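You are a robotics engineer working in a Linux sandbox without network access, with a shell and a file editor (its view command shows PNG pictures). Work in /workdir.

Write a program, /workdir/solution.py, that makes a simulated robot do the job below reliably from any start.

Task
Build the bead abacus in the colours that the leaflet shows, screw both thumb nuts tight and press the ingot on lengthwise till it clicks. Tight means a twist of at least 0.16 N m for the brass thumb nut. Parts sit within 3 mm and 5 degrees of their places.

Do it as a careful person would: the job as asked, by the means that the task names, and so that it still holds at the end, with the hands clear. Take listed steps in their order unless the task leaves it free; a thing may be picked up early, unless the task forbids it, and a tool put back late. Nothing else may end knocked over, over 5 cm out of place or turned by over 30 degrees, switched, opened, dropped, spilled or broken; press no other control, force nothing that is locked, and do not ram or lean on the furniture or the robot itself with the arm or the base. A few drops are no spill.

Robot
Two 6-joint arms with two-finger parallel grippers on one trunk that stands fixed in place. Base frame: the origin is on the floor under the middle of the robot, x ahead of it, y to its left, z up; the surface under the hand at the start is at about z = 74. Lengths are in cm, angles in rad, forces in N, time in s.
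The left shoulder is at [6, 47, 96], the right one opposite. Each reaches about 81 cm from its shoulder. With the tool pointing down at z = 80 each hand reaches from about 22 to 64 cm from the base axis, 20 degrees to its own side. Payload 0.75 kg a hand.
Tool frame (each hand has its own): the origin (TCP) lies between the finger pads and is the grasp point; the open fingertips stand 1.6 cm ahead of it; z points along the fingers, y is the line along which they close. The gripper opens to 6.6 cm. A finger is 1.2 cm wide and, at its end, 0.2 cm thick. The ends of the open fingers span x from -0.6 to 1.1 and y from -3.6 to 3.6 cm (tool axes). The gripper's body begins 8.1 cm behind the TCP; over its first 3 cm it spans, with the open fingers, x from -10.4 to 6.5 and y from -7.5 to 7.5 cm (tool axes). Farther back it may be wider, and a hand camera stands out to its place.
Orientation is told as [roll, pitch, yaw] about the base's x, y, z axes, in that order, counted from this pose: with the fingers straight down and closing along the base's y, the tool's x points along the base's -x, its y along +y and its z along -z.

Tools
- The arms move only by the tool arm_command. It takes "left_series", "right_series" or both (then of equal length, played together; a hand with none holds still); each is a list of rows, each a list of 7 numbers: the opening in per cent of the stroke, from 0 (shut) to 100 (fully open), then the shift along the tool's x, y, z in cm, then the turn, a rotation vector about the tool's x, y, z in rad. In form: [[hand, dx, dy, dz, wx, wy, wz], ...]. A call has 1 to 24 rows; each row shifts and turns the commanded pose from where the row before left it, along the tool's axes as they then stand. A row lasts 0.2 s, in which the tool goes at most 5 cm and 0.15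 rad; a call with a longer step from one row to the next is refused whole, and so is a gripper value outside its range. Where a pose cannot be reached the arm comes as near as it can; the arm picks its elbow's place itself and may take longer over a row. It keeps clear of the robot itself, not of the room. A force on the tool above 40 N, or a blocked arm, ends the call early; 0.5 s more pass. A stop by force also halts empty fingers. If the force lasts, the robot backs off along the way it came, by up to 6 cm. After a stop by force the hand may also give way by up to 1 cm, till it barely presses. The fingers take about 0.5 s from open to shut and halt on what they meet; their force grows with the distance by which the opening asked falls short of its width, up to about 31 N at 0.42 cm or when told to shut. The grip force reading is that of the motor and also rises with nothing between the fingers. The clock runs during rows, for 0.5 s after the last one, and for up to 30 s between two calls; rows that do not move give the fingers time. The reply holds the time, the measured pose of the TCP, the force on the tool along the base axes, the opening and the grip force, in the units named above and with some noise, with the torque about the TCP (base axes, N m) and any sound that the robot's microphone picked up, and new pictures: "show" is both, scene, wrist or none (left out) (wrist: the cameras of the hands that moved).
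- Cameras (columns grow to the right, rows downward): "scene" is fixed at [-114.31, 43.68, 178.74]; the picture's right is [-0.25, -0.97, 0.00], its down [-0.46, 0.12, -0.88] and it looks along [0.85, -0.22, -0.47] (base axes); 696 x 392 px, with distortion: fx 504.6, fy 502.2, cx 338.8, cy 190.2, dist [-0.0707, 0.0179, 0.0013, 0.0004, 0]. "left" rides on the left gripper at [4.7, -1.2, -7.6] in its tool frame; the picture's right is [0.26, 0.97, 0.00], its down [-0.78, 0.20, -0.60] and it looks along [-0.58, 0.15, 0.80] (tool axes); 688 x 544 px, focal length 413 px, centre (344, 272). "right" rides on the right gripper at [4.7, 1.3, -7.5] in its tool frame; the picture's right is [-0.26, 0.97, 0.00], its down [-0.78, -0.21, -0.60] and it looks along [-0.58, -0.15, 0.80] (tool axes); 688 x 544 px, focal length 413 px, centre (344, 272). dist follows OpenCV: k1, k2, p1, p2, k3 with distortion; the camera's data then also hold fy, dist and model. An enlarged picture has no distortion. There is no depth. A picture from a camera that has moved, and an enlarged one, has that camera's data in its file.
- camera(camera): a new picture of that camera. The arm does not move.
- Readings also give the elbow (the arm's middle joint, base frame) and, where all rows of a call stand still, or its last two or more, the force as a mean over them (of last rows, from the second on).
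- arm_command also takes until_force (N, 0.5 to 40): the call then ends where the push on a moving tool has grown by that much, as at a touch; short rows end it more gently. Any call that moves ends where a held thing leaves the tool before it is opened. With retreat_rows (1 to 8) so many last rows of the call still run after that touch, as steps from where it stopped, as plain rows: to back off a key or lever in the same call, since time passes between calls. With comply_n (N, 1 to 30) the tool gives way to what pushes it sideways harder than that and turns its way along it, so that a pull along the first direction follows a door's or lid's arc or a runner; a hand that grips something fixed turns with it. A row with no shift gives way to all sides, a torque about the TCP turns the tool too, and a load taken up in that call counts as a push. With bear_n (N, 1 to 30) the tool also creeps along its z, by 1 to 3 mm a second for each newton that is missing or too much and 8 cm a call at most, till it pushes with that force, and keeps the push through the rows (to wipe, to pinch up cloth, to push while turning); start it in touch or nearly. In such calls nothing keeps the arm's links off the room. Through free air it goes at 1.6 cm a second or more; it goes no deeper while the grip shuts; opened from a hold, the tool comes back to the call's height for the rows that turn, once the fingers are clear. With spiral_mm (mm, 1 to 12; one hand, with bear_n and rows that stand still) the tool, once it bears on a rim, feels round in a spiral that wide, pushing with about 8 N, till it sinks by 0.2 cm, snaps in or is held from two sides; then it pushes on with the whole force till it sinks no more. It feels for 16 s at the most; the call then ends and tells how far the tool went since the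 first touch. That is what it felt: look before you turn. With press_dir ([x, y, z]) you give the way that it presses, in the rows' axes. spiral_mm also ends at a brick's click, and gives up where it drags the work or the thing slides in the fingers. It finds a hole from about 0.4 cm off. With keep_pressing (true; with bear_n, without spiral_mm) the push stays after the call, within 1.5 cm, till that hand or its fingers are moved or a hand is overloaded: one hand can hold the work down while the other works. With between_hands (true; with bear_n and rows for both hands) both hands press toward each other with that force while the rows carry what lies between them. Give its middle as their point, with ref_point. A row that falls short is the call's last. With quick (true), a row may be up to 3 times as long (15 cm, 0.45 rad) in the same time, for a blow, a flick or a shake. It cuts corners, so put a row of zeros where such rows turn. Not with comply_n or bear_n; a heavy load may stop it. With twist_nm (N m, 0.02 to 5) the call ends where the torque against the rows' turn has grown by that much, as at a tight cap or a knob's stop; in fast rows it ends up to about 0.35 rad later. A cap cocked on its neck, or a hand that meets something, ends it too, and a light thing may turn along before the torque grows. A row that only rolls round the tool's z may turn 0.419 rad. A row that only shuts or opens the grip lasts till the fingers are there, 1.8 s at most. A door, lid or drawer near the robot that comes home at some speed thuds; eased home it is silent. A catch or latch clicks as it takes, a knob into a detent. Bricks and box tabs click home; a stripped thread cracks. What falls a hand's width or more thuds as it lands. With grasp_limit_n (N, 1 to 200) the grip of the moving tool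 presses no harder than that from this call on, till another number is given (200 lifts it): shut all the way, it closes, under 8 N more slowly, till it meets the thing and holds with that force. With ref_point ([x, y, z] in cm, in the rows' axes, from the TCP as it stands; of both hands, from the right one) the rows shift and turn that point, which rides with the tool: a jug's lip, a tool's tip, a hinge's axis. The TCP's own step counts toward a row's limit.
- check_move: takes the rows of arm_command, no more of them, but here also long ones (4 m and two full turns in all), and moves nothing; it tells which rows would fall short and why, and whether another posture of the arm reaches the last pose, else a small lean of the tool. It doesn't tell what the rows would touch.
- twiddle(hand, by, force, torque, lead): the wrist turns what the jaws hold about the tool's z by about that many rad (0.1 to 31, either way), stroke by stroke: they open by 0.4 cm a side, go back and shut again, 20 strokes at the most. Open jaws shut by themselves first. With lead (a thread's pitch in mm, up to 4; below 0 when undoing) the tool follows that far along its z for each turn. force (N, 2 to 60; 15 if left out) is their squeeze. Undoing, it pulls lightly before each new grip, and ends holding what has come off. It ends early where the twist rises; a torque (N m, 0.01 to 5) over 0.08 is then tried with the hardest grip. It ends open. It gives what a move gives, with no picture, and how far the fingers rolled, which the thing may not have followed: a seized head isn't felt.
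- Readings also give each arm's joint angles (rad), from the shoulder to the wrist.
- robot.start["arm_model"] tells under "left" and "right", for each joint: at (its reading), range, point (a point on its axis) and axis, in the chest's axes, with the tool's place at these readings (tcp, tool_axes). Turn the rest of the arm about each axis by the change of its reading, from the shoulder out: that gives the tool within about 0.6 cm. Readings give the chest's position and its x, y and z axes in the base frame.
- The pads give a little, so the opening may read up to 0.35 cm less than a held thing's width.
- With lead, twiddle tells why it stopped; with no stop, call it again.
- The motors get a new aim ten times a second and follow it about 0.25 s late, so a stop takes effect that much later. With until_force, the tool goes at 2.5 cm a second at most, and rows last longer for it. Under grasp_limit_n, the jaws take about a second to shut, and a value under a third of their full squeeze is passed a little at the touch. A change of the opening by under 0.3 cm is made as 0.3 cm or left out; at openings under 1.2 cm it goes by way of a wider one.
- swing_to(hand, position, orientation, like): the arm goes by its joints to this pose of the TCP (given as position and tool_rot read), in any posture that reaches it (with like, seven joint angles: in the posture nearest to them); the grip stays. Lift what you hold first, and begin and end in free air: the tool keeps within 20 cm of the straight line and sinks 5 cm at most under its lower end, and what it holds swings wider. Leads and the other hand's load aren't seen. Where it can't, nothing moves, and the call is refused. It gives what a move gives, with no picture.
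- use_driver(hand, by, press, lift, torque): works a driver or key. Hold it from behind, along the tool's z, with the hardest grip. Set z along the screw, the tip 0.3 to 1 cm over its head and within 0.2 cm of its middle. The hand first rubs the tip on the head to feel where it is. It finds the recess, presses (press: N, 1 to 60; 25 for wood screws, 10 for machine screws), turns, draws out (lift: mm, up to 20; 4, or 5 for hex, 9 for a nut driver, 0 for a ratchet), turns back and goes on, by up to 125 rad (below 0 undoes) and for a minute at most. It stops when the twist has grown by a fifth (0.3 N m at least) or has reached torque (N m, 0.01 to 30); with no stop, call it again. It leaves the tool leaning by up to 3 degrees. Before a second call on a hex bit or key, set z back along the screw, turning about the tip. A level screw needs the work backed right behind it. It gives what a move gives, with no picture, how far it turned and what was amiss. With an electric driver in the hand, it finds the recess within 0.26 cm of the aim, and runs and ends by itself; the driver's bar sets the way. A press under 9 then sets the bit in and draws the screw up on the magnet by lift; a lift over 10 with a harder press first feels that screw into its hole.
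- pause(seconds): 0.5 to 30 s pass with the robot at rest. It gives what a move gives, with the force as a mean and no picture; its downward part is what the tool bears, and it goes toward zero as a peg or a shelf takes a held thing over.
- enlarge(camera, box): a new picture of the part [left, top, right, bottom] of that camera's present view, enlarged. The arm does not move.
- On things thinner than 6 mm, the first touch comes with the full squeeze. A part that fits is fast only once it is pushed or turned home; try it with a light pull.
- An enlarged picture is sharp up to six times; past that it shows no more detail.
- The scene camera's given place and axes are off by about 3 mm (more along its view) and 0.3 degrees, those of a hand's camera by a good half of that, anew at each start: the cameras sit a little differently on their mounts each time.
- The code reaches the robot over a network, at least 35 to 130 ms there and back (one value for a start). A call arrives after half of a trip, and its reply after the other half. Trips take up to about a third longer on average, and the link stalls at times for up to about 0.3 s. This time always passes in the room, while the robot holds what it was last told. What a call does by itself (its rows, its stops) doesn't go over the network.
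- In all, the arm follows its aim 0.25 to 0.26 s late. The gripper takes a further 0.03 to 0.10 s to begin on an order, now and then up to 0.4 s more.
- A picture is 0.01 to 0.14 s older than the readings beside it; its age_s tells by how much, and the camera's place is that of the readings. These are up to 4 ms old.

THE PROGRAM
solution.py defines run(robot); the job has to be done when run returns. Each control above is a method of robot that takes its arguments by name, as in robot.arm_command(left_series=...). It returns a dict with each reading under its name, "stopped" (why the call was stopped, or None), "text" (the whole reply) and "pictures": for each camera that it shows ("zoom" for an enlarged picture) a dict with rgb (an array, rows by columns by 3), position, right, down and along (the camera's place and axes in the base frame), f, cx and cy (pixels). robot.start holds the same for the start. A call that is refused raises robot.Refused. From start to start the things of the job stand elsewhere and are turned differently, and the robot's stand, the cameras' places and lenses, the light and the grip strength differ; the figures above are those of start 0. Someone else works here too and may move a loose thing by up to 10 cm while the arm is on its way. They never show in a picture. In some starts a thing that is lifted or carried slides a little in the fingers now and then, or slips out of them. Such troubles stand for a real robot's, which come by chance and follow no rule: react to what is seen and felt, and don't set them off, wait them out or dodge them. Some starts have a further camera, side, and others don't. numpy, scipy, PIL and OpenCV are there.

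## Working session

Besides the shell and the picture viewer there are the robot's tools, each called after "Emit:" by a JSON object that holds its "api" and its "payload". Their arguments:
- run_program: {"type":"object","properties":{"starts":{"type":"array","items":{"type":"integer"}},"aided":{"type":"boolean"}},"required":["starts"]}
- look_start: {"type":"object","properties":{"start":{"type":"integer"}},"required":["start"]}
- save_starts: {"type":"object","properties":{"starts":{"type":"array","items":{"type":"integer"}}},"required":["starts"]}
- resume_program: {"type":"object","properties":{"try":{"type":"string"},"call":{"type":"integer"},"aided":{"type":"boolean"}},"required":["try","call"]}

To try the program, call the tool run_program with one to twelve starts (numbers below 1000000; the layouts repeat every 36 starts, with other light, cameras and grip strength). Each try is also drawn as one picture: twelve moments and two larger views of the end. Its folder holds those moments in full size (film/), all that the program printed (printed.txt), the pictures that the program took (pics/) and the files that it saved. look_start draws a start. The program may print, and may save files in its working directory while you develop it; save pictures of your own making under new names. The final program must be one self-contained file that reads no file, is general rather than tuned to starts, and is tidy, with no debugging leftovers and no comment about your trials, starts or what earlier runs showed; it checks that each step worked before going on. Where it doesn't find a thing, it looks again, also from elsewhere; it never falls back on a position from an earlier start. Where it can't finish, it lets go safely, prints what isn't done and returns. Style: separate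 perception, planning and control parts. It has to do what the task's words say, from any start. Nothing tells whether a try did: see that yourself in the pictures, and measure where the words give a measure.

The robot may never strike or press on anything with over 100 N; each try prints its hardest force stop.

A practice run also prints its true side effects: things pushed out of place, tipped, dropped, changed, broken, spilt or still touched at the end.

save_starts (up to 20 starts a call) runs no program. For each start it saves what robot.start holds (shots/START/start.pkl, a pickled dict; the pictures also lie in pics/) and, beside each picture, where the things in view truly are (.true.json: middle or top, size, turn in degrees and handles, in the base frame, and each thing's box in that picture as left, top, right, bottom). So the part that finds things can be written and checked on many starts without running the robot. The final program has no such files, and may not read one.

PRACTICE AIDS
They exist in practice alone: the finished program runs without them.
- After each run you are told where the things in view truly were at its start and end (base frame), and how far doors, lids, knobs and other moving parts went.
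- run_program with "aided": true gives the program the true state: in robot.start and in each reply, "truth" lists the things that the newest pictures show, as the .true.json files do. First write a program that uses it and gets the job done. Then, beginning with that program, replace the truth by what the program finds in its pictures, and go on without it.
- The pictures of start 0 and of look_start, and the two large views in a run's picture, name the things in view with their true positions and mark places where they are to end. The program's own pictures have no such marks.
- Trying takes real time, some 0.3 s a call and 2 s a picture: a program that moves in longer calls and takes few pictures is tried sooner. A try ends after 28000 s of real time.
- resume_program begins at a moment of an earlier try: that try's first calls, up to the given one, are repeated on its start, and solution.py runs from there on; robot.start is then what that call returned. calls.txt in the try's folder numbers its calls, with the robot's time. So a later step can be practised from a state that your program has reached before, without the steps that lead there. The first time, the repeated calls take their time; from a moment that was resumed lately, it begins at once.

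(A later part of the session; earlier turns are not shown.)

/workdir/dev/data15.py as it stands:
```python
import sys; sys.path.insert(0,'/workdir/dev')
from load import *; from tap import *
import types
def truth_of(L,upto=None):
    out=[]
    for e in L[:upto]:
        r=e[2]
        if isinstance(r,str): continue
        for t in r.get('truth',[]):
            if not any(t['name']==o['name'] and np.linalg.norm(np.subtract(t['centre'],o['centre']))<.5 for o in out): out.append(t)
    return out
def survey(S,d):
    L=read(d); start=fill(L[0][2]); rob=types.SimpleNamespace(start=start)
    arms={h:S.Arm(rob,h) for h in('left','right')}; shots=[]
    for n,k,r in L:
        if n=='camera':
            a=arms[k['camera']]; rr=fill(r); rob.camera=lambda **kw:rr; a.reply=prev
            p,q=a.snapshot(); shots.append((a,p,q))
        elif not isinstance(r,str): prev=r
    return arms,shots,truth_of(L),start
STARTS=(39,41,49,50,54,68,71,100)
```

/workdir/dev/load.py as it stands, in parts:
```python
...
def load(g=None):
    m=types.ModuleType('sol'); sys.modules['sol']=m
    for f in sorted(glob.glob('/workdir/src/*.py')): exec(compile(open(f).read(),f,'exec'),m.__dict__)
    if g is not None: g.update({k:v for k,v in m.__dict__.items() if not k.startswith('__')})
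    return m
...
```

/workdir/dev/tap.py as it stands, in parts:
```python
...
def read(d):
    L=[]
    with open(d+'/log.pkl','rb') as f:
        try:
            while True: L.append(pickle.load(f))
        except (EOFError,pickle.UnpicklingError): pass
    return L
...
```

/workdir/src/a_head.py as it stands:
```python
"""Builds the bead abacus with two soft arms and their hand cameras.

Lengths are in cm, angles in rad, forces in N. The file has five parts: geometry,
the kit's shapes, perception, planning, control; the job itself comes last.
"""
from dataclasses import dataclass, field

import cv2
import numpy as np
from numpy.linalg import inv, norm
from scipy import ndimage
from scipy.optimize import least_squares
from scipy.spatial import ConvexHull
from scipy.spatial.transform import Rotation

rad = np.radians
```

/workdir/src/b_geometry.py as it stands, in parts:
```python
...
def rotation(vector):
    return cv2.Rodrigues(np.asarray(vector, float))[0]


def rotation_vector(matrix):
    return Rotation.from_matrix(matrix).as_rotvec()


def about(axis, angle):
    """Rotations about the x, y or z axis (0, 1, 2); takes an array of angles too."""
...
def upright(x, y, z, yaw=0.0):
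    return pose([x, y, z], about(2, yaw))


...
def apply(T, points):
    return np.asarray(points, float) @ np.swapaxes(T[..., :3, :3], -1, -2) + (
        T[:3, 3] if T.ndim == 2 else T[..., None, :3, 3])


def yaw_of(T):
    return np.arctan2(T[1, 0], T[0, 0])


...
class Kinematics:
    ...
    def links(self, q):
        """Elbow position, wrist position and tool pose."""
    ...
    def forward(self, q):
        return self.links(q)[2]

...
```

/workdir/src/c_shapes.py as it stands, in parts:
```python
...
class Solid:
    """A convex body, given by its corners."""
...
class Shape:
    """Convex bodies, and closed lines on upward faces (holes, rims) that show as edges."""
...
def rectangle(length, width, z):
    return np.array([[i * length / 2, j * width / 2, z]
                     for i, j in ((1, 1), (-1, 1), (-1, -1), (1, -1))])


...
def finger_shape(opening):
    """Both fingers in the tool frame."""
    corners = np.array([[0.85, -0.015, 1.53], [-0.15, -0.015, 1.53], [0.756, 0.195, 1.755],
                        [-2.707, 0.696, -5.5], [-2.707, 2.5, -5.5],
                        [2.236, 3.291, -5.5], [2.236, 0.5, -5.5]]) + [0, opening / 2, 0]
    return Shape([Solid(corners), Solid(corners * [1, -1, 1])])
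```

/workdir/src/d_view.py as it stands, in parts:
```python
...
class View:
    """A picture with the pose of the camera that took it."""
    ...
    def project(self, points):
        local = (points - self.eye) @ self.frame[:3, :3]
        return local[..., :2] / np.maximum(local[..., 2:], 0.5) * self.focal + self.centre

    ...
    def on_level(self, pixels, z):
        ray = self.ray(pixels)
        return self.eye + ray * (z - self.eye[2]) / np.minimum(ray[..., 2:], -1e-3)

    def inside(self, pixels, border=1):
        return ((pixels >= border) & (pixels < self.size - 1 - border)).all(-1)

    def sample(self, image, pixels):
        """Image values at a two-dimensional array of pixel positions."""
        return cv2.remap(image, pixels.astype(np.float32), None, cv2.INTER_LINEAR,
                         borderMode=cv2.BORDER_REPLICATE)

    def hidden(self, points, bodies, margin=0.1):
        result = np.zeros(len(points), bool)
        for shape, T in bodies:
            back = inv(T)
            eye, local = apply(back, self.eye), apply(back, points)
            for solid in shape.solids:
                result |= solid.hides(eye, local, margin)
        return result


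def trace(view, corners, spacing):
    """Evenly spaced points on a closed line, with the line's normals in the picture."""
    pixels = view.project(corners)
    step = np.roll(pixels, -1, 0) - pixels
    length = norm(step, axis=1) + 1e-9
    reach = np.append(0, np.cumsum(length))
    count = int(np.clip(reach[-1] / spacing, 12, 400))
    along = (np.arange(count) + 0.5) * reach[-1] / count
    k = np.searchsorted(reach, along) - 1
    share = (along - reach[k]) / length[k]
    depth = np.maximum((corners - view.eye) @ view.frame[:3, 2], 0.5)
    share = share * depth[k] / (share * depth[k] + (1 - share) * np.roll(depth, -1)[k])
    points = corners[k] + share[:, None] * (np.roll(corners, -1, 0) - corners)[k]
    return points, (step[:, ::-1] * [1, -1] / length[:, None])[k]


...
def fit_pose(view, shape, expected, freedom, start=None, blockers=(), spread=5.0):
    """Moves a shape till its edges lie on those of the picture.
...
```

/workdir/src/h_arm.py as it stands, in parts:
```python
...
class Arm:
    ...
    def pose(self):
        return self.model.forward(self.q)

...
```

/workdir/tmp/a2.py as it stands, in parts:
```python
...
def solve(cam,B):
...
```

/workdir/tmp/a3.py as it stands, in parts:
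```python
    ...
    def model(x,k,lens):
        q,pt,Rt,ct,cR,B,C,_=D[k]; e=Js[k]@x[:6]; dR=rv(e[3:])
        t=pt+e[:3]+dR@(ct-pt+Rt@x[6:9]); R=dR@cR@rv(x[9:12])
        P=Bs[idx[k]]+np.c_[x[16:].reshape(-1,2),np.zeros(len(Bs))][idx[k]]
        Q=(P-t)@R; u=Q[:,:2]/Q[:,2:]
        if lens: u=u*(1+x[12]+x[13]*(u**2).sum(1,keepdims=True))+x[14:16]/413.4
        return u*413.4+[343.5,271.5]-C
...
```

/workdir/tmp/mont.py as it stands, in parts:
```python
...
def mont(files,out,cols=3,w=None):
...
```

View /workdir/tmp/m.png

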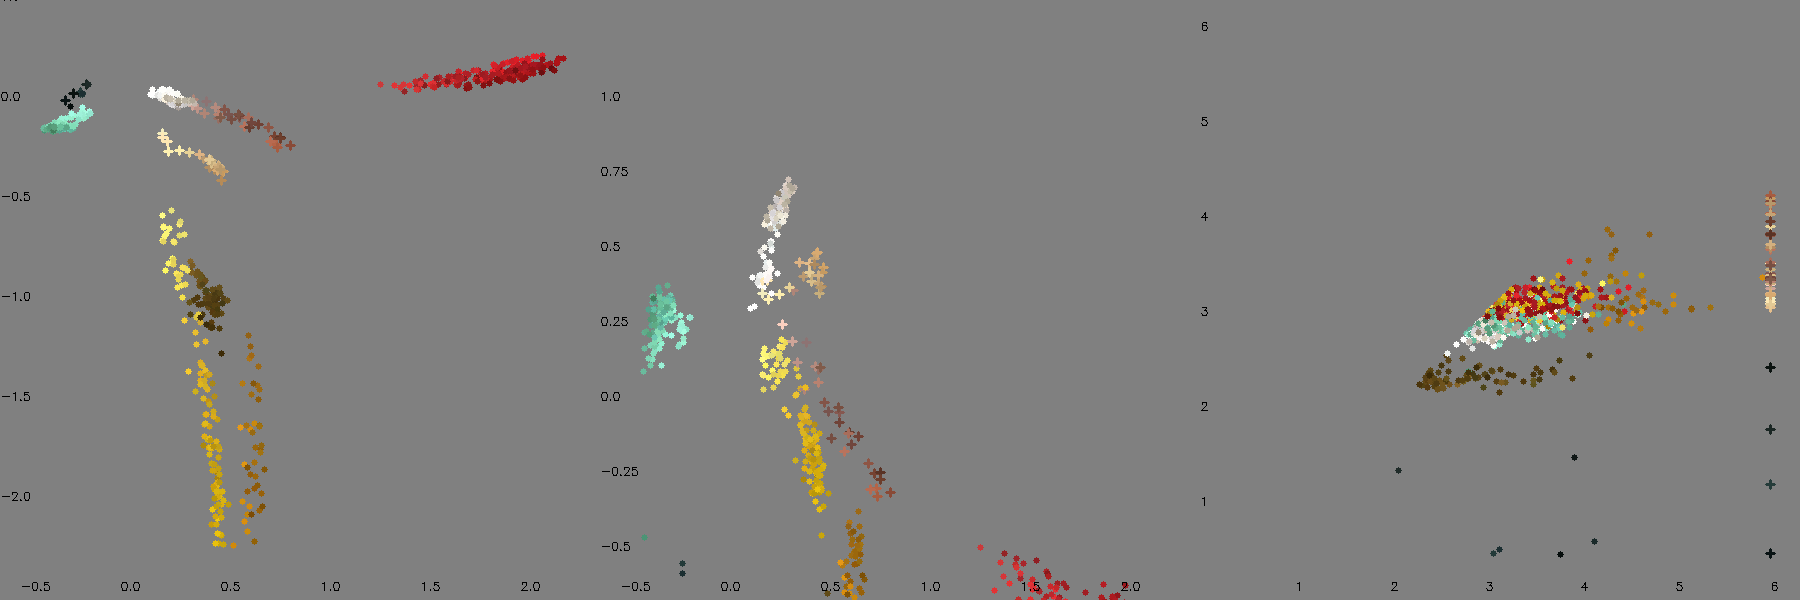

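```bash
cd /workdir && python - <<'E'
import re
p='src/d_view.py'; s=open(p).read()
s=s.replace('''def trace(view, corners, spacing):''','''    def silhouette(self, bodies, grow=0):
        """The pixels that these bodies take up, grown or shrunk by so many."""
        mask = np.zeros(self.size[::-1], np.uint8)
        for shape, T in bodies:
            for solid in shape.solids:
                corners = self.project(apply(T, solid.corners)).round().astype(np.int32)
                cv2.fillConvexPoly(mask, cv2.convexHull(corners), 1)
        change = cv2.dilate if grow > 0 else cv2.erode
        return change(mask, np.ones((2 * abs(grow) + 1,) * 2, np.uint8)) > 0

    @cached_property
    def open(self):
        return ~self.silhouette(self.blockers, 6)

    @cached_property
    def tint(self):
        """Log red over green, blue over green, and green, less those of the table nearby."""
        red, green, blue = np.moveaxis(np.log(self.rgb + 4), -1, 0)
        colour = np.dstack([red - green, blue - green, green])
        coarse, usable = np.ascontiguousarray(colour[4::8, 4::8]), self.open[4::8, 4::8]
        teal = usable & (coarse[..., 0] < -0.1) & (coarse[..., 2] > 3.3)
        table = np.median(coarse[teal], 0) if teal.sum() > 30 else np.float32([-0.24, -0.05, 4.7])
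        for blur, tolerance in ((8, [0.15, 0.1, 0.6]), (3, [0.1, 0.07, 0.3])):
            weight = (usable & (np.abs(coarse - table) < tolerance).all(-1)).astype(np.float32)
            table = ((cv2.GaussianBlur(coarse * weight[..., None], (0, 0), blur) + 0.02 * table)
                     / (cv2.GaussianBlur(weight, (0, 0), blur)[..., None] + 0.02))
        return (colour - cv2.resize(table, tuple(self.size))).astype(np.float16)

    @cached_property
    def bare(self):
        """The pixels that show nothing but table, in light or in shadow."""
        tint = np.maximum(self.tint, [-np.inf, -np.inf, 0]).astype(np.float32)
        return norm(tint / np.float32([0.12, 0.1, 0.27]), axis=-1) < 1.15


def trace(view, corners, spacing):''').replace('''        return result


    def silhouette''','''        return result

    def silhouette''')
open(p,'w').write(s)
p='src/a_head.py'; s=open(p).read()
s=s.replace("from dataclasses import dataclass, field\n","from dataclasses import dataclass, field\nfrom functools import cached_property\n")
open(p,'w').write(s)
E
cat > tmp/v5.py <<'E'
import sys; sys.path.insert(0,'/workdir/dev')
from data15 import *; S=load(globals())
rows=[]
for st in STARTS:
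    arms,shots,T,start=survey(S,f'runs/015_start{st}')
    for i,(a,p,q) in enumerate(shots):
        Tt=a.model.forward(q); v=View(p,Tt@a.mount,[(finger_shape(6.6),Tt)])
        m=~v.open; d=v.tint.astype(np.float32)
        n,lab,stt,cen=cv2.connectedComponentsWithStats((~v.bare|m).astype(np.uint8))
        for k in range(1,n):
            if not 150<stt[k,4]<25000: continue
            yy,xx=np.nonzero(lab==k)
            if m[yy,xx].any() or xx.min()==0 or yy.min()==0 or xx.max()==687 or yy.max()==543: continue
            P=v.on_level(np.c_[xx,yy],74.9)[:,:2].astype(np.float32); (c,wh,an)=cv2.minAreaRect(P)
            inner=cv2.erode((lab==k).astype(np.uint8),np.ones((5,5)))>0
            if inner.sum()<30: continue
            rows.append([st,i,max(wh),min(wh),*np.median(d[inner],0),*np.median(v.rgb[inner],0)])
R=np.array(rows); u,v,g=R[:,4:7].T; big=R[:,2]>8
G={'green':~big&(u<0)&(g>0),'white':~big&(u>0)&(u<.5)&(v>-.2),'red':u>1,'yellow':~big&(v<-.4)&(g>.1)&(u<.53),'nut':~big&(v<-.4)&(g<-.1)&(u<.53),'ingot':~big&(v<-.4)&(u>=.53)&(u<1),'beam':big&(u>0)&(v<-.6*u),'wood':big&(u>0)&(v>-.6*u)}
rest=np.ones(len(R),bool)
for k,m in G.items():
    X=R[m,4:7]; rest&=~m; c=X.mean(0); Z=(X-c)/[.07,.08,.2]; e=np.linalg.svd(Z,full_matrices=0)[2][0]; t=Z@e; res=Z-np.outer(t,e)
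    print(k,m.sum(),c+e*t.min()*[.07,.08,.2],c+e*t.max()*[.07,.08,.2],'res max',np.linalg.norm(res,axis=1).max().round(2),'range',X.min(0),X.max(0))
print(R[rest][:,:7])
E
python tmp/v5.py
```

```text
green 154 [-0.14 -0.08  0.35] [-0.37 -0.16  0.44] res max 0.88 range [-0.38 -0.16  0.25] [-0.14 -0.04  0.52]
white 123 [ 0.35 -0.03  0.65] [0.16 0.05 0.25] res max 0.88 range [ 0.15 -0.04  0.25] [0.37 0.05 0.62]
red 201 [ 2.21  0.18 -1.7 ] [ 1.3   0.04 -1.  ] res max 1.52 range [ 1.3   0.04 -1.87] [ 2.21  0.22 -0.9 ]
yellow 128 [ 0.54 -2.22  0.38] [ 0.25 -0.55  0.27] res max 1.06 range [ 0.21 -2.22  0.23] [ 0.52 -0.55  0.48]
nut 73 [ 0.53 -1.25 -0.61] [ 0.37 -0.79 -0.67] res max 1.87 range [ 0.35 -1.26 -0.85] [ 0.52 -0.8  -0.49]
ingot 47 [ 0.66 -1.   -0.17] [ 0.64 -2.61 -0.1 ] res max 2.72 range [ 0.54 -2.61 -0.47] [ 0.71 -1.    0.32]
beam 23 [ 0.52 -0.36  0.38] [ 0.2  -0.19  0.35] res max 0.59 range [ 0.21 -0.4   0.3 ] [ 0.52 -0.17  0.44]
wood 29 [0.32 0.01 0.15] [ 0.85 -0.21 -0.56] res max 0.72 range [ 0.31 -0.24 -0.52] [0.85 0.   0.24]
[[ 49.     6.     2.89   2.72  -0.38  -0.15  -0.28]
 [ 54.     0.     4.5    0.62  -0.2    0.03  -0.71]
 [ 54.     1.     3.79   0.5   -0.25  -0.03  -1.51]
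 [ 54.     1.    13.17   0.47  -0.26  -0.03  -1.53]
 [ 54.     8.     3.94   1.5   -0.2    0.02  -1.08]
 [ 68.     7.     3.62   0.5   -0.18   0.02  -0.48]
 [ 68.     8.     8.77   1.87  -0.16   0.08  -0.87]
 [ 68.     8.     6.19   1.21  -0.19   0.03  -0.69]
 [ 68.    11.     3.79   1.46  -0.14   0.08  -0.85]
 [ 71.     7.     3.53   0.53  -0.18   0.03  -0.52]
 [ 71.     8.     7.45   0.49  -0.27  -0.    -1.46]
 [100.    11.     9.99   3.04  -0.23   0.04  -1.14]]
```

```bash
cd /workdir && cat > src/e_finding.py <<'E'
# ---------------------------------------------------------------- perception: finding parts

TINTS = {"red": ((2.2, 0.18, -1.7), (1.2, 0.04, -0.9)),         # from matt to glaring
         "green": ((-0.38, -0.16, 0.44), (-0.16, -0.07, 0.33)),
         "white": ((0.35, -0.03, 0.62), (0.16, 0.05, 0.25)),
         "yellow": ((0.52, -2.2, 0.38), (0.24, -0.55, 0.28)),
         "nut": ((0.52, -1.25, -0.65), (0.37, -0.8, -0.6)),
         "ingot": ((0.66, -2.5, -0.1), (0.63, -1.1, -0.17)),
         "beam": ((0.52, -0.38, 0.38), (0.2, -0.19, 0.35)),
         "rail": ((0.85, -0.22, -0.55), (0.31, 0.0, 0.15)),
         "table": ((-0.1, 0.03, -1.2), (0.0, 0.0, 0.1))}
SMALL = (*COLOURS, "nut", "ingot")


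@dataclass(eq=False)
class Part:
    kind: str
    pose: np.ndarray

    @property
    def body(self):
        return SHAPES[self.kind], self.pose

    @property
    def xy(self):
        return self.pose[:2, 3]

    @property
    def middle(self):
        return apply(self.pose, UP * SIZE[self.kind][2] / 2)


def on_table(shift, turn=0.0):
    """The freedom of something that lies flat."""
    return np.array([shift, shift, 0, 0, 0, turn])


def tint_gaps(tints, kinds):
    """How far each tint lies from the range of each of these materials."""
    scale = np.array([0.07, 0.08, 0.2])
    matt, glaring = (np.array([TINTS[kind][end] for kind in kinds]) / scale for end in (0, 1))
    off, span = np.asarray(tints)[..., None, :] / scale - matt, glaring - matt
    share = np.clip((off * span).sum(-1) / (span**2).sum(-1), 0, 1)
    return norm(off - share[..., None] * span, axis=-1)


def material(views, body, kinds=tuple(TINTS)):
    """Which material shows where the body should be; None if that can't be seen."""
    tints = np.vstack([view.tint[view.silhouette([body], -2) & view.open] for view in views])
    if len(tints) < 30:
        return None
    return kinds[tint_gaps(np.median(tints.astype(float), 0), kinds).argmin()]


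def outline_gap(xy, T, size, corner=0.0):
    """Distance of points outside (positive) or inside a rectangle with rounded corners."""
    local = np.abs((xy - T[:2, 3]) @ T[:2, :2]) - np.divide(size[:2], 2) + corner
    return norm(np.maximum(local, 0), axis=-1) + np.minimum(local.max(-1), 0) - corner


class Plan:
    """Views laid over one another on one level, as if seen from straight above."""
    CELL = 0.3
    XY = np.stack(np.meshgrid(np.arange(10, 88, CELL), np.arange(-72, 72, CELL), indexing="ij"), -1)

    def __init__(self, views, z):
        points = np.dstack([self.XY, np.full(self.XY.shape[:2], z)])
        seen, bare = np.zeros((2, *self.XY.shape[:2]))
        for view in views:
            pixels = view.project(points)
            steep = norm(self.XY - view.eye[:2], axis=-1) < 1.4 * (view.eye[2] - z)
            shown = steep & view.inside(pixels) & (view.sample(np.uint8(view.open), pixels) > 0)
            seen += shown
            bare += shown * view.sample(np.float32(view.bare), pixels)
        self.bare = bare > 0.3 * seen
        self.covered = (seen > 0) & ~self.bare

    def cell(self, xy):
        index = np.rint((np.asarray(xy) - self.XY[0, 0]) / self.CELL).astype(int)
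        return tuple(np.moveaxis(np.clip(index, 0, np.subtract(self.bare.shape, 1)), -1, 0))

    def search(self, size, yaws, least, corner=0.0):
        """Places (x, y, yaw) where that outline is covered with bare table round it, best first."""
        steps = np.arange(-(reach := int((norm(size[:2]) / 2 + 1.5) / self.CELL)), reach + 1)
        patch = np.stack(np.meshgrid(steps, steps, indexing="ij"), -1) * self.CELL
        evidence = np.float32(self.covered) - self.bare
        best, best_yaw = np.full((2, *evidence.shape), -2.0)
        for yaw in yaws:
            gap = outline_gap(patch, upright(0, 0, 0, yaw), size, corner)
            inner, band = gap < -0.3, (gap > 0.6) & (gap < 1.3)
            score = cv2.filter2D(evidence, -1, inner / inner.sum() - band / band.sum(),
                                 borderType=cv2.BORDER_CONSTANT)
            score = cv2.GaussianBlur(score, (0, 0), 0.8)
            best_yaw[score > best] = yaw
            best = np.maximum(best, score)
        places = []
        while best.max() > least and len(places) < 40:
            peak = np.unravel_index(best.argmax(), best.shape)
            places.append((*self.XY[peak], best_yaw[peak]))
            taken = upright(*self.XY[peak], 0, best_yaw[peak])
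            best[outline_gap(self.XY, taken, size, corner) < 0.9] = -2
        return places


def spot_small_parts(view, table):
    """The beads, nuts and ingots that one view shows."""
    parts = []
    for x, y, _ in Plan([view], table + 0.9).search((2.4, 2.4), [0.0], 1.1, corner=1.2):
        kind = material([view], (SHAPES["nut"], upright(x, y, table - 0.2)))
        if kind in SMALL:
            yaws = np.arange(4) * np.pi / 4 if kind == "ingot" else [0.0]
            fits = [fit_pose(view, SHAPES[kind], upright(x, y, table, yaw),
                             on_table(0.5, 0.5 * (kind == "ingot")), spread=3) for yaw in yaws]
            fit = max(fits, key=lambda fit: fit.support)
            if fit.support > 0.55:
                parts.append(Part(kind, fit.pose))
    return parts


def calibrate(shots, table):
    """Joint offsets for which all the pictures agree on where the small parts lie.

    A shot is (arm model, camera mount, joint readings, view). Returns offsets by arm model.
    """
    models = list(dict.fromkeys(shot[0] for shot in shots))
    seen = [(i, part) for i, shot in enumerate(shots) for part in spot_small_parts(shot[3], table)]
    source, kinds = np.array([i for i, _ in seen]), np.array([part.kind for _, part in seen])
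    rays = np.array([apply(inv(shots[i][3].frame), part.middle) for i, part in seen])
    levels = np.array([part.middle[2] for _, part in seen])
    first, second = np.nonzero((kinds[:, None] == kinds) & (source[:, None] < source))
    noise = np.hypot(*(norm(rays, axis=1)[[first, second]] / 250) ** 1.0)
    likely = np.tile(rad([1.0, 1.0, 1.0, 2.5, 1.0, 2.5]), len(models))

    def gaps(offsets):
        by_model = dict(zip(models, offsets.reshape(-1, 6)))
        frames = np.array([model.forward(q + by_model[model]) @ mount
                           for model, mount, q, _ in shots])[source]
        ways = np.einsum("nij,nj->ni", frames[:, :3, :3], rays)
        spots = frames[:, :2, 3] + ways[:, :2] * ((levels - frames[:, 2, 3]) / ways[:, 2])[:, None]
        return spots[first] - spots[second]

    offsets = np.zeros(len(likely))
    for scale in np.geomspace(3.0, 0.4, 16):
        miss = gaps(offsets)
        slope = np.stack([(gaps(offsets + step) - miss).ravel() / 1e-5
                          for step in 1e-5 * np.eye(len(offsets))], 1)
        match = np.exp(-0.5 * (miss**2).sum(1) / scale**2)
        weight = np.repeat(match / (noise**2 + (scale - 0.4) ** 2) / 3, 2)
        offsets -= np.linalg.solve((slope.T * weight) @ slope + np.diag(likely**-2),
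                                   (slope.T * weight) @ miss.ravel() + offsets / likely**2)
    calibrate.stats = (len(seen), (match > .3).sum(), np.sqrt((miss[match > .3] ** 2).mean()), np.degrees(np.sqrt(np.diag(inv((slope.T * weight) @ slope + np.diag(likely**-2))))))
    return dict(zip(models, offsets.reshape(-1, 6)))
E
cat > tmp/v6.py <<'E'
import sys,time; sys.path.insert(0,'/workdir/dev')
from data15 import *; S=load(globals())
out={}
for st in STARTS:
    arms,shots,T,start=survey(S,f'runs/015_start{st}'); t0=time.time()
    for h,a in arms.items():
        fs=[]
        for b,p,q in shots:
            if b is a:
                f=fit_pose(View(p,a.told_mount),finger_shape(6.6),np.eye(4),np.array([.1,.1,.15,.003,.003,.003]),spread=14); fs.append(np.r_[f.pose[:3,3],np.degrees(rotation_vector(f.pose[:3,:3])),f.support])
        fs=np.array(fs); m=np.median(fs,0); a.mount=inv(pose(m[:3],rotation(rad(m[3:6]))))@a.told_mount
        print(st,h,'mount',m,'sd',fs.std(0))
    mk=lambda a,p,q:View(p,a.model.forward(q+a.offsets)@a.mount,[(finger_shape(6.6),a.model.forward(q+a.offsets))])
    off=calibrate([(a.model,a.mount,q,mk(a,p,q)) for a,p,q in shots],74.)
    for a in arms.values(): a.offsets=off[a.model]
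    print('  off',np.degrees(arms['left'].offsets),np.degrees(arms['right'].offsets),calibrate.stats,'%.1fs'%(time.time()-t0))
    B=np.array([t['centre'][:2] for t in T if 'bead' in t['name']]); E={'left':[],'right':[]}; other=[]
    for a,p,q in shots:
        for part in spot_small_parts(mk(a,p,q),74.):
            d=part.xy-B; k=norm(d,axis=1).argmin()
            if part.kind in COLOURS and norm(d[k])<1.5: E[a.side].append(d[k])
            else: other.append((part.kind[0],*part.xy.round(0)))
    print('  ',[(len(e),np.mean(e,0),np.std(e,0)) for e in E.values()],sorted(set(other)))
    out[st]={h:(a.offsets,a.mount) for h,a in arms.items()}
pickle.dump(out,open('tmp/cal15.pkl','wb'))
E
python tmp/v6.py 2>&1 | sed 's/np.float64//g; s/array//g; s/np.int64//g'
```

```text
39 left mount [-0.12  0.09 -0.01  0.12  0.05 -0.07  0.99] sd [0.01 0.02 0.05 0.01 0.01 0.06 0.05]
39 right mount [-0.05  0.27  0.16  0.02 -0.06 -0.08  0.99] sd [0.07 0.07 0.17 0.02 0.02 0.04 0.15]
  off [ 0.97  0.09 -0.04 -2.7  -0.44 -0.23] [-0.58 -0.31  0.49  1.27 -0.33  1.11] (112, (285), (0.10805325554010757), ([0.12, 0.2 , 0.26, 0.07, 0.17, 0.06, 0.14, 0.24, 0.32, 0.1 , 0.21, 0.08])) 3.4s
   [(60, ([0.03, 0.16]), ([0.05, 0.1 ])), (29, ([0.07, 0.  ]), ([0.07, 0.16]))] [('i', (48.0), (1.0)), ('i', (49.0), (0.0)), ('n', (40.0), (33.0)), ('n', (41.0), (33.0)), ('n', (43.0), (12.0)), ('n', (45.0), (12.0)), ('n', (46.0), (-14.0)), ('n', (46.0), (28.0)), ('n', (47.0), (-15.0)), ('n', (47.0), (28.0))]
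41 left mount [-0.17 -0.14  0.22  0.17 -0.01 -0.07  0.99] sd [0.   0.   0.   0.01 0.01 0.01 0.01]
41 right mount [ 0.31  0.03  0.22 -0.17  0.02  0.09  0.99] sd [0.   0.   0.   0.01 0.01 0.01 0.01]
  off [ 0.65  0.29  0.08 -1.4   0.18  1.62] [ 0.48  0.11  0.07 -1.05  0.73 -1.47] (108, (269), (0.08393675995997367), ([0.2 , 0.2 , 0.23, 0.07, 0.16, 0.06, 0.16, 0.26, 0.31, 0.12, 0.2 , 0.1 ])) 3.4s
   [(64, ([-0.34, -0.2 ]), ([0.09, 0.07])), (25, ([-0.37, -0.03]), ([0.09, 0.09]))] [('i', (35.0), (8.0)), ('n', (27.0), (-3.0)), ('n', (33.0), (-9.0)), ('n', (34.0), (-9.0))]
49 left mount [ 0.21 -0.05 -0.4   0.16  0.05  0.04  0.98] sd [0.02 0.03 0.07 0.06 0.05 0.08 0.08]
49 right mount [-0.    0.22  0.29 -0.05  0.08 -0.06  0.99] sd [0.07 0.06 0.16 0.03 0.01 0.05 0.15]
  off [-0.36  0.11 -0.36  2.75 -0.17  2.67] [-1.04 -0.16  0.86  1.61  0.47  0.23] (120, (326), (0.11139491500569934), ([0.12, 0.19, 0.23, 0.07, 0.15, 0.06, 0.12, 0.21, 0.25, 0.09, 0.16, 0.08])) 3.6s
   [(65, ([-0.15, -0.56]), ([0.15, 0.1 ])), (36, ([-0.34, -0.42]), ([0.13, 0.19]))] [('i', (32.0), (-11.0)), ('n', (29.0), (24.0)), ('n', (31.0), (-12.0)), ('n', (32.0), (-11.0)), ('n', (34.0), (-2.0)), ('n', (36.0), (3.0)), ('n', (40.0), (-18.0)), ('n', (41.0), (-18.0)), ('n', (53.0), (9.0)), ('n', (54.0), (9.0)), ('n', (59.0), (7.0))]
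50 left mount [ 0.12 -0.16 -0.34  0.08 -0.02 -0.07  1.  ] sd [0.   0.   0.01 0.01 0.01 0.01 0.01]
50 right mount [ 0.15  0.14  0.41 -0.08 -0.01 -0.12  0.98] sd [0.08 0.1  0.28 0.01 0.02 0.04 0.18]
  off [ 1.29  0.64 -0.77 -3.53 -1.44  1.11] [ 0.14  0.36 -0.34 -0.51 -1.45 -0.88] (102, (229), (0.08698416661260384), ([0.14, 0.21, 0.25, 0.09, 0.16, 0.07, 0.16, 0.24, 0.26, 0.1 , 0.18, 0.08])) 3.4s
   [(54, ([ 0.71, -0.06]), ([0.08, 0.08])), (28, ([ 0.61, -0.09]), ([0.05, 0.08]))] [('i', (24.0), (-5.0)), ('i', (24.0), (-4.0)), ('n', (27.0), (28.0)), ('n', (48.0), (15.0)), ('n', (50.0), (-9.0)), ('n', (50.0), (-8.0)), ('n', (52.0), (1.0)), ('n', (52.0), (6.0)), ('n', (53.0), (1.0))]
54 left mount [-0.03  0.16  0.08  0.18  0.06  0.03  0.99] sd [0.   0.   0.   0.01 0.01 0.01 0.01]
54 right mount [ 0.4  -0.04  0.03  0.06 -0.1  -0.06  1.  ] sd [0.   0.   0.   0.01 0.01 0.01 0.01]
  off [-0.24  0.28 -0.58  1.13  1.38 -2.05] [ 1.42  0.41 -0.26 -3.68  0.41  5.45] (98, (221), (0.11030227809782744), ([0.21, 0.31, 0.31, 0.12, 0.2 , 0.09, 0.22, 0.26, 0.26, 0.08, 0.17, 0.07])) 3.2s
   [(33, ([-0.35, -0.2 ]), ([0.08, 0.16])), (50, ([-0.3 , -0.16]), ([0.12, 0.11]))] [('i', (26.0), (-35.0)), ('n', (37.0), (-36.0)), ('n', (39.0), (3.0)), ('n', (43.0), (-8.0)), ('n', (50.0), (-9.0)), ('n', (55.0), (-13.0))]
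68 left mount [ 0.09  0.13 -0.06 -0.02 -0.13 -0.    0.99] sd [0.   0.   0.   0.02 0.01 0.01 0.01]
68 right mount [-0.06 -0.09  0.02 -0.18 -0.19 -0.1   1.  ] sd [0.   0.   0.   0.01 0.01 0.02 0.01]
  off [ 1.42  0.32  0.09 -3.41 -0.26  2.17] [-0.34  0.07  0.12  0.73  1.62  1.59] (102, (224), (0.10024757421415778), ([0.17, 0.27, 0.32, 0.1 , 0.21, 0.09, 0.16, 0.24, 0.25, 0.09, 0.16, 0.07])) 3.3s
   [(36, ([-0.3 , -0.11]), ([0.12, 0.11])), (46, ([-0.48, -0.06]), ([0.12, 0.16]))] [('i', (58.0), (6.0)), ('i', (59.0), (4.0)), ('n', (21.0), (10.0)), ('n', (27.0), (-26.0)), ('n', (37.0), (14.0)), ('n', (46.0), (-8.0)), ('r', (54.0), (-25.0))]
71 left mount [ 0.08  0.02 -0.17 -0.07 -0.04  0.23  0.99] sd [0.   0.   0.   0.01 0.01 0.01 0.02]
71 right mount [ 0.02 -0.18  0.   -0.15 -0.12 -0.06  1.  ] sd [0.03 0.04 0.1  0.01 0.01 0.13 0.02]
  off [ 1.67  0.63 -0.19 -4.34 -0.93  0.96] [ 0.71  0.12  0.19 -1.5  -0.39 -1.2 ] (99, (193), (0.13664296849117177), ([0.2 , 0.35, 0.38, 0.13, 0.25, 0.12, 0.19, 0.26, 0.3 , 0.1 , 0.19, 0.08])) 3.2s
   [(35, ([-0.12, -0.11]), ([0.13, 0.13])), (41, ([-0.14, -0.  ]), ([0.09, 0.08]))] [('i', (55.0), (-21.0)), ('n', (32.0), (-32.0)), ('n', (32.0), (-7.0)), ('n', (33.0), (-7.0)), ('n', (51.0), (-15.0)), ('n', (53.0), (-8.0)), ('n', (54.0), (-15.0)), ('n', (56.0), (-15.0))]
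100 left mount [ 0.08 -0.01 -0.49 -0.04 -0.01 -0.02  0.98] sd [0.   0.   0.01 0.03 0.02 0.01 0.01]
100 right mount [ 0.09  0.17 -0.02 -0.11  0.08  0.03  1.  ] sd [0.   0.   0.   0.01 0.   0.01 0.  ]
  off [ 0.94 -0.08  0.2  -1.67 -1.68  1.31] [-0.1   0.14  0.    0.13 -0.05 -1.9 ] (109, (268), (0.1267089741010596), ([0.2 , 0.24, 0.25, 0.08, 0.17, 0.07, 0.19, 0.27, 0.26, 0.1 , 0.16, 0.07])) 3.6s
   [(49, ([0.23, 0.01]), ([0.06, 0.06])), (36, ([0.13, 0.01]), ([0.09, 0.18]))] [('i', (45.0), (-3.0)), ('i', (45.0), (-1.0)), ('n', (21.0), (-15.0)), ('n', (25.0), (6.0)), ('n', (34.0), (19.0)), ('n', (42.0), (5.0))]
```

```bash
cd /workdir && cat > tmp/v7.py <<'E'
import sys,time; sys.path.insert(0,'/workdir/dev')
from data15 import *; S=load(globals())
cal=pickle.load(open('tmp/cal15.pkl','rb')); D={}
for st in STARTS:
    arms,shots,T,start=survey(S,f'runs/015_start{st}')
    B=np.array([t['centre'] for t in T if 'bead' in t['name']])
    for h,a in arms.items():
        a.offsets,a.mount=cal[st][h]; obs=[]
        for i,(b,p,q) in enumerate(shots):
            if b is not a: continue
            Tt=a.model.forward(q+a.offsets); v=View(p,Tt@a.mount,[(finger_shape(6.6),Tt)])
            for part in spot_small_parts(v,74.):
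                d=part.xy-B[:,:2]; k=norm(d,axis=1).argmin()
                if part.kind in COLOURS and norm(d[k])<1.5: obs.append((q,B[k],(v.project(part.middle)-v.centre)/v.focal,i))
        D[st,h]=(a.model,a.offsets,a.mount,[np.array(c) for c in zip(*obs)])
pickle.dump(D,open('tmp/obs15.pkl','wb'))
E
python tmp/v7.py; cat > tmp/v8.py <<'E'
import sys,time; sys.path.insert(0,'/workdir/dev')
from data15 import *; S=load(globals())
D=pickle.load(open('tmp/obs15.pkl','rb'))
def torques(m,q):
    e,w,T=m.links(q); r=lambda p:norm((p-m.shoulder)[...,:2],axis=-1)
    c=apply(T,[0,0,-12])[:,0] if 0 else T[:,:3,3]-12*T[:,:3,2]
    wd=np.arctan2(*(w-m.shoulder)[:,1::-1].T); u=np.c_[np.cos(wd),np.sin(wd)]; r=lambda p:((p-m.shoulder)[:,:2]*u).sum(1)
    t1=(r(e)*.5*.8+(r(e)+r(w))/2*.7+r(c)*1.)*.098; t2=((r(w)-r(e))/2*.7+(r(c)-r(e)))*.098
    return t1,t2
def run(name,use):
    out=[]
    for (st,h),(m,off,mount,(q,B,uv,idx)) in D.items():
        t1,t2=torques(m,q); t1=t1-t1.mean(); t2=t2-t2.mean()
        sd=np.r_[rad([1,1,1,2.5,1,2.5]),[1,1,1],[.004]*3,[.15]*3,.01,.005,.005,.02]*np.r_[[1]*6,np.repeat(use[:3],3),use[3],use[4],use[4],use[5]]+1e-9
        def res(z):
            x=z*sd; qq=q+x[:6]; qq[:,1]+=x[16]*t1; qq[:,2]+=x[17]*t2
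            F=m.forward(qq)@mount@pose(x[12:15],rotation(x[9:12])); l=np.einsum('nji,nj->ni',F[:,:3,:3],B-x[6:9]-F[:,:3,3]); p=l[:,:2]/l[:,2:]
            return np.r_[((p*(1+x[15]+x[18]*(p**2).sum(1,keepdims=True))-uv)*413/.6).ravel(),z]
        f=least_squares(res,np.zeros(19),loss='soft_l1'); x=f.x*sd
        out.append([np.sqrt((f.fun[:-19]**2).mean())*.6,*np.degrees(x[:6]-off),*x[6:9],*np.degrees(x[9:12]),*x[12:15],*(x[15:]*100)])
    out=np.array(out); print(name,'rms',out[:,0].mean().round(3)); return out
run('joints',[0,0,0,0,0,0]); o=run('base',[1,0,0,0,0,0]); print(o[:,:10])
run('mount',[0,1,1,0,0,0]); o=run('base+mount',[1,1,1,0,0,0]); o=run('base+f',[1,0,0,1,0,1]); print(o[:,[16,19]].T); o=run('base+grav',[1,0,0,0,1,0]); print(o[:,17:19].T); o=run('all',[1,1,1,1,1,1]); print(o)
E
python tmp/v8.py
```

```text
joints rms 0.989
base rms 0.711
[[ 0.6  -0.05 -0.07  0.15  0.01 -0.06  0.01  0.03 -0.24 -0.06]
 [ 0.87 -0.01 -0.16  0.21  0.04 -0.1   0.   -0.01 -0.03 -0.02]
 [ 0.46 -0.33 -0.34  0.13  0.02 -0.    0.    0.14  0.02 -0.13]
 [ 0.55 -0.07 -0.43  0.11 -0.01  0.02  0.01  0.24  0.01 -0.17]
 [ 0.75 -0.43 -0.25  0.17  0.03 -0.1   0.   -0.1   0.33 -0.05]
 [ 0.75  0.68 -0.35  0.2   0.05 -0.19  0.01  0.7  -0.28 -0.03]
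 [ 0.4  -0.28 -0.14  0.02 -0.03  0.09  0.02 -0.85 -0.17 -0.16]
 [ 0.56 -0.02 -0.22  0.18 -0.06 -0.08  0.04 -0.67  0.18 -0.09]
 [ 0.74 -0.31 -0.18 -0.09  0.07  0.16 -0.04  0.2   0.11 -0.2 ]
 [ 0.81 -0.23 -0.22 -0.02  0.06  0.05  0.01  0.14  0.22 -0.11]
 [ 0.41 -0.5  -0.14  0.07 -0.07  0.05  0.01  0.05 -0.25 -0.05]
 [ 1.37  0.29 -0.31  0.11 -0.01 -0.08  0.01  0.55 -0.19 -0.05]
 [ 1.05 -0.37 -0.29  0.21 -0.22 -0.07  0.04 -0.23 -0.24 -0.05]
 [ 0.64 -0.11 -0.33  0.23 -0.07 -0.15  0.02 -0.02  0.05 -0.04]
 [ 0.38 -0.27 -0.08  0.08 -0.03 -0.03  0.01 -0.36 -0.18 -0.02]
 [ 1.05 -0.11 -0.2   0.09 -0.03 -0.02 -0.05 -0.2   0.02 -0.03]]
mount rms 0.753
base+mount rms 0.517
base+f rms 0.636
[[ 0.06  0.41 -0.51 -0.06 -0.15 -0.28 -0.3   0.08 -0.34 -0.46 -0.16 -0.15 -0.12 -0.37 -0.16  0.09]
 [ 0.28 -1.49  0.53 -0.22 -0.27 -0.01 -0.06 -0.64 -0.28 -0.13  0.3  -0.81 -0.37  0.37  0.24 -1.7 ]]
base+grav rms 0.682
[[ 0.01 -0.05 -0.05 -0.01  0.01 -0.1  -0.07 -0.02 -0.06  0.04 -0.04 -0.02 -0.04 -0.03  0.03 -0.07]
 [ 0.29 -0.21  0.07 -0.28  0.32 -0.03  0.08 -0.13  0.17 -0.33  0.2  -0.19 -0.17 -0.22  0.13 -0.25]]
all rms 0.465
[[ 0.34 -0.05 -0.23  0.42  0.02 -0.21 -0.02  0.04 -0.25 -0.15 -0.11  0.02  0.01  0.03  0.01 -0.05  0.03  0.01  0.06  0.2 ]
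 [ 0.54  0.13  0.1  -0.13  0.01  0.08  0.24 -0.03 -0.16  0.18  0.03  0.03  0.01  0.13 -0.03  0.04  0.48 -0.03  0.14 -1.13]
 [ 0.25 -0.21 -0.13 -0.13 -0.06  0.14  0.1   0.15  0.08 -0.04  0.05 -0.07 -0.07 -0.02 -0.01 -0.07 -0.19 -0.03  0.05  0.65]
 [ 0.28 -0.19 -0.05 -0.3  -0.02  0.2  -0.14  0.22  0.07 -0.11  0.02  0.02  0.02 -0.06 -0.07 -0.   -0.25 -0.02 -0.42 -0.08]
 [ 0.7  -0.57 -0.23  0.18 -0.   -0.15 -0.2  -0.18  0.18 -0.11 -0.    0.03 -0.01  0.09 -0.01 -0.02 -0.12 -0.01  0.12 -0.08]
 [ 0.53  0.5  -0.2  -0.08 -0.09  0.12 -0.1   0.7  -0.05 -0.08 -0.02 -0.01 -0.02  0.03 -0.13 -0.01 -0.5   0.04 -0.44 -0.19]
 [ 0.3  -0.24 -0.06  0.01 -0.1   0.09  0.08 -0.83 -0.19 -0.22 -0.   -0.05 -0.05  0.01  0.03 -0.14 -0.1  -0.03 -0.05  0.16]
 [ 0.19 -0.03 -0.02 -0.19 -0.1   0.16 -0.06 -0.69  0.17  0.06  0.05  0.09  0.07 -0.07 -0.09 -0.03  0.34 -0.    0.16 -0.23]
 [ 0.65 -0.25  0.07 -0.27 -0.03  0.21 -0.03  0.18  0.07 -0.1  -0.16 -0.07 -0.05  0.05 -0.17 -0.02  0.04 -0.07  0.2  -0.35]
 [ 0.42 -0.24 -0.35 -0.25 -0.03  0.26 -0.04  0.09  0.25 -0.2   0.07 -0.01  0.01  0.03 -0.1  -0.03 -0.07  0.03  0.07  0.23]
 [ 0.26 -0.4   0.03 -0.04 -0.1   0.12  0.23  0.08 -0.17  0.   -0.1   0.08  0.07 -0.19 -0.04 -0.03 -0.02 -0.03  0.13  0.01]
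 [ 0.88  0.28 -0.26 -0.24 -0.07  0.18 -0.05  0.54 -0.18 -0.06  0.11  0.05  0.06 -0.02 -0.05 -0.11  0.46  0.    0.14 -0.67]
 [ 0.89 -0.23 -0.15 -0.14 -0.27  0.25  0.21 -0.11 -0.13 -0.07  0.05 -0.02 -0.   -0.13 -0.03 -0.05 -0.15  0.03 -0.07  0.27]
 [ 0.28 -0.25  0.13 -0.29 -0.06  0.06 -0.18 -0.09  0.12  0.12  0.11  0.01  0.01 -0.08 -0.05 -0.03  0.05 -0.02 -0.09  0.22]
 [ 0.31 -0.35 -0.06  0.2  -0.02 -0.12 -0.12 -0.35 -0.27 -0.03 -0.06  0.02 -0.01  0.06 -0.03 -0.04 -0.11  0.02  0.02  0.21]
 [ 0.61 -0.01  0.22 -0.37 -0.09  0.22  0.2  -0.17 -0.07  0.07  0.01 -0.01 -0.05  0.17 -0.05  0.03  0.27 -0.02 -0.18 -1.59]]
```

```bash
cd /workdir
cat >> dev/data15.py <<'E'
def views15(S,st):
    cal=pickle.load(open('/workdir/tmp/cal15.pkl','rb')); arms,shots,T,start=survey(S,f'/workdir/runs/015_start{st}'); V=[]
    for h,a in arms.items(): a.offsets,a.mount=cal[st][h]
    for a,p,q in shots:
        Tt=a.model.forward(q+a.offsets); V.append(S.View(p,Tt@a.mount,[(S.finger_shape(6.6),Tt)]))
    return V,T,arms
E
cat > tmp/v9.py <<'E'
import sys,time; sys.path.insert(0,'/workdir/dev')
from data15 import *; S=load(globals())
L,W,H=LEAFLET_SIZE; slant=np.hypot(W/2,H)
# sheet frame: origin middle of bottom edge, x right (seen from the front), y up the sheet
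SHEET=pose([0,-W/2,0],about(0,np.arctan2(H,W/2)))
face=lambda uv:apply(SHEET,np.concatenate([uv,np.zeros(uv.shape[:-1]+(1,))],-1))
shape=Shape([Solid(np.vstack([face(np.array([[i*L/2,j*slant] for i in(-1,1) for j in(0,1)])),[[0,0,H/2]]]))])
def find(views,table):
    uv=np.stack(np.meshgrid(np.arange(-24,24.1,2),np.arange(-3,slant+3,2)),-1).reshape(-1,2)
    gap=outline_gap(uv,upright(0,slant/2,0),(L,slant)); uv=uv[gap>-3.5]; sign=np.where(gap[gap>-3.5]<0,1.,-1.)
    papers=[]
    for v in views:
        t=v.tint.astype(np.float32); paper=(abs(t[...,0]-.25)<.2)&(abs(t[...,1])<.15)&(t[...,2]>-.15)
        papers.append(np.pad((np.float32(paper)-.35)*v.open,1))
    best=None
    def score(X):
        T=pose(np.c_[X[:,:2],np.full(len(X),table)],about(2,X[:,2])); P=apply(T,face(uv)); s=0
        for v,p in zip(views,papers): s=s+v.sample(p,v.project(P)+1)@sign
        return s
    X=np.stack(np.meshgrid(np.arange(56,90,3),np.arange(-39,40,3),rad(np.arange(-130,-49,10))),-1).reshape(-1,3)
    for step in (1,.35):
        x=X[score(X).argmax()]; X=x+step*np.stack(np.meshgrid(*[np.arange(-3,4)]*3),-1).reshape(-1,3)*[1,1,rad(3)]
    s=score(X); x=X[s.argmax()]; return upright(x[0],x[1],table,x[2]),s.max()
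ims=[]
for st in STARTS:
    V,T,arms=views15(S,st); t0=time.time(); P,s=find(V,74.); t1=time.time()
    fits=[fit_pose(v,shape,P,on_table(.5,.03),spread=6) for v in V]
    print(st,P[:2,3],np.degrees(yaw_of(P)).round(1),s,'%.1fs'%(t1-t0),[(f.pose[:2,3],np.degrees(yaw_of(f.pose)).round(1),round(f.support,2),f.count) for f in (fits[6],fits[13])])
    uv=np.stack(np.meshgrid(np.arange(-23,23,.1),np.arange(slant+2,-2,-.1)),-1)
    for i in (6,13):
        v=V[i]; im=v.sample(v.rgb,v.project(apply(fits[i].pose,face(uv)))).astype(np.uint8)[...,::-1].copy(); cv2.rectangle(im,(20,20),(440,20+int(slant*10)),(0,0,255)); ims.append(im)
mont(ims,'tmp/m.png',4)
E
python tmp/v9.py | sed 's/np.float64//g; s/array//g'
```

```text
39 [78.   15.65] -86.0 310.70936646312475 0.7s [(([78.32, 15.83]), (-86.0), (0.51), 211), (([78.44, 15.31]), (-86.4), (0.51), 166)]
41 [77.65 -8.  ] -92.1 283.50946551188827 0.6s [(([78.05, -8.14]), (-90.8), (0.7), 189), (([78.2, -8.5]), (-90.0), (0.47), 193)]
49 [79.7  -0.65] -92.0 378.64915955252945 0.6s [(([80.19, -0.64]), (-91.3), (0.51), 259), (([79.83, -0.2 ]), (-91.3), (0.56), 256)]
50 [71.65 -5.  ] -93.0 412.8204478053376 0.6s [(([72.28, -4.84]), (-92.0), (0.63), 217), (([72.07, -4.69]), (-91.3), (0.53), 229)]
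54 [73. -9.] -93.0 353.1642000344582 0.6s [(([73.59, -9.19]), (-92.0), (0.65), 189), (([73.53, -9.04]), (-91.3), (0.52), 224)]
68 [74.  1.] -95.0 352.9881253875792 0.6s [(([74.49,  0.82]), (-94.0), (0.51), 206), (([74.45,  1.71]), (-93.8), (0.61), 227)]
71 [ 71.35 -13.  ] -99.1 358.4157620668411 0.6s [(([ 71.76, -13.01]), (-98.4), (0.76), 169), (([ 71.87, -12.78]), (-98.2), (0.52), 239)]
100 [66.   -7.35] -92.0 384.9016994293779 0.6s [(([66.49, -7.01]), (-91.6), (0.68), 203), (([66.33, -6.84]), (-91.3), (0.46), 243)]
```

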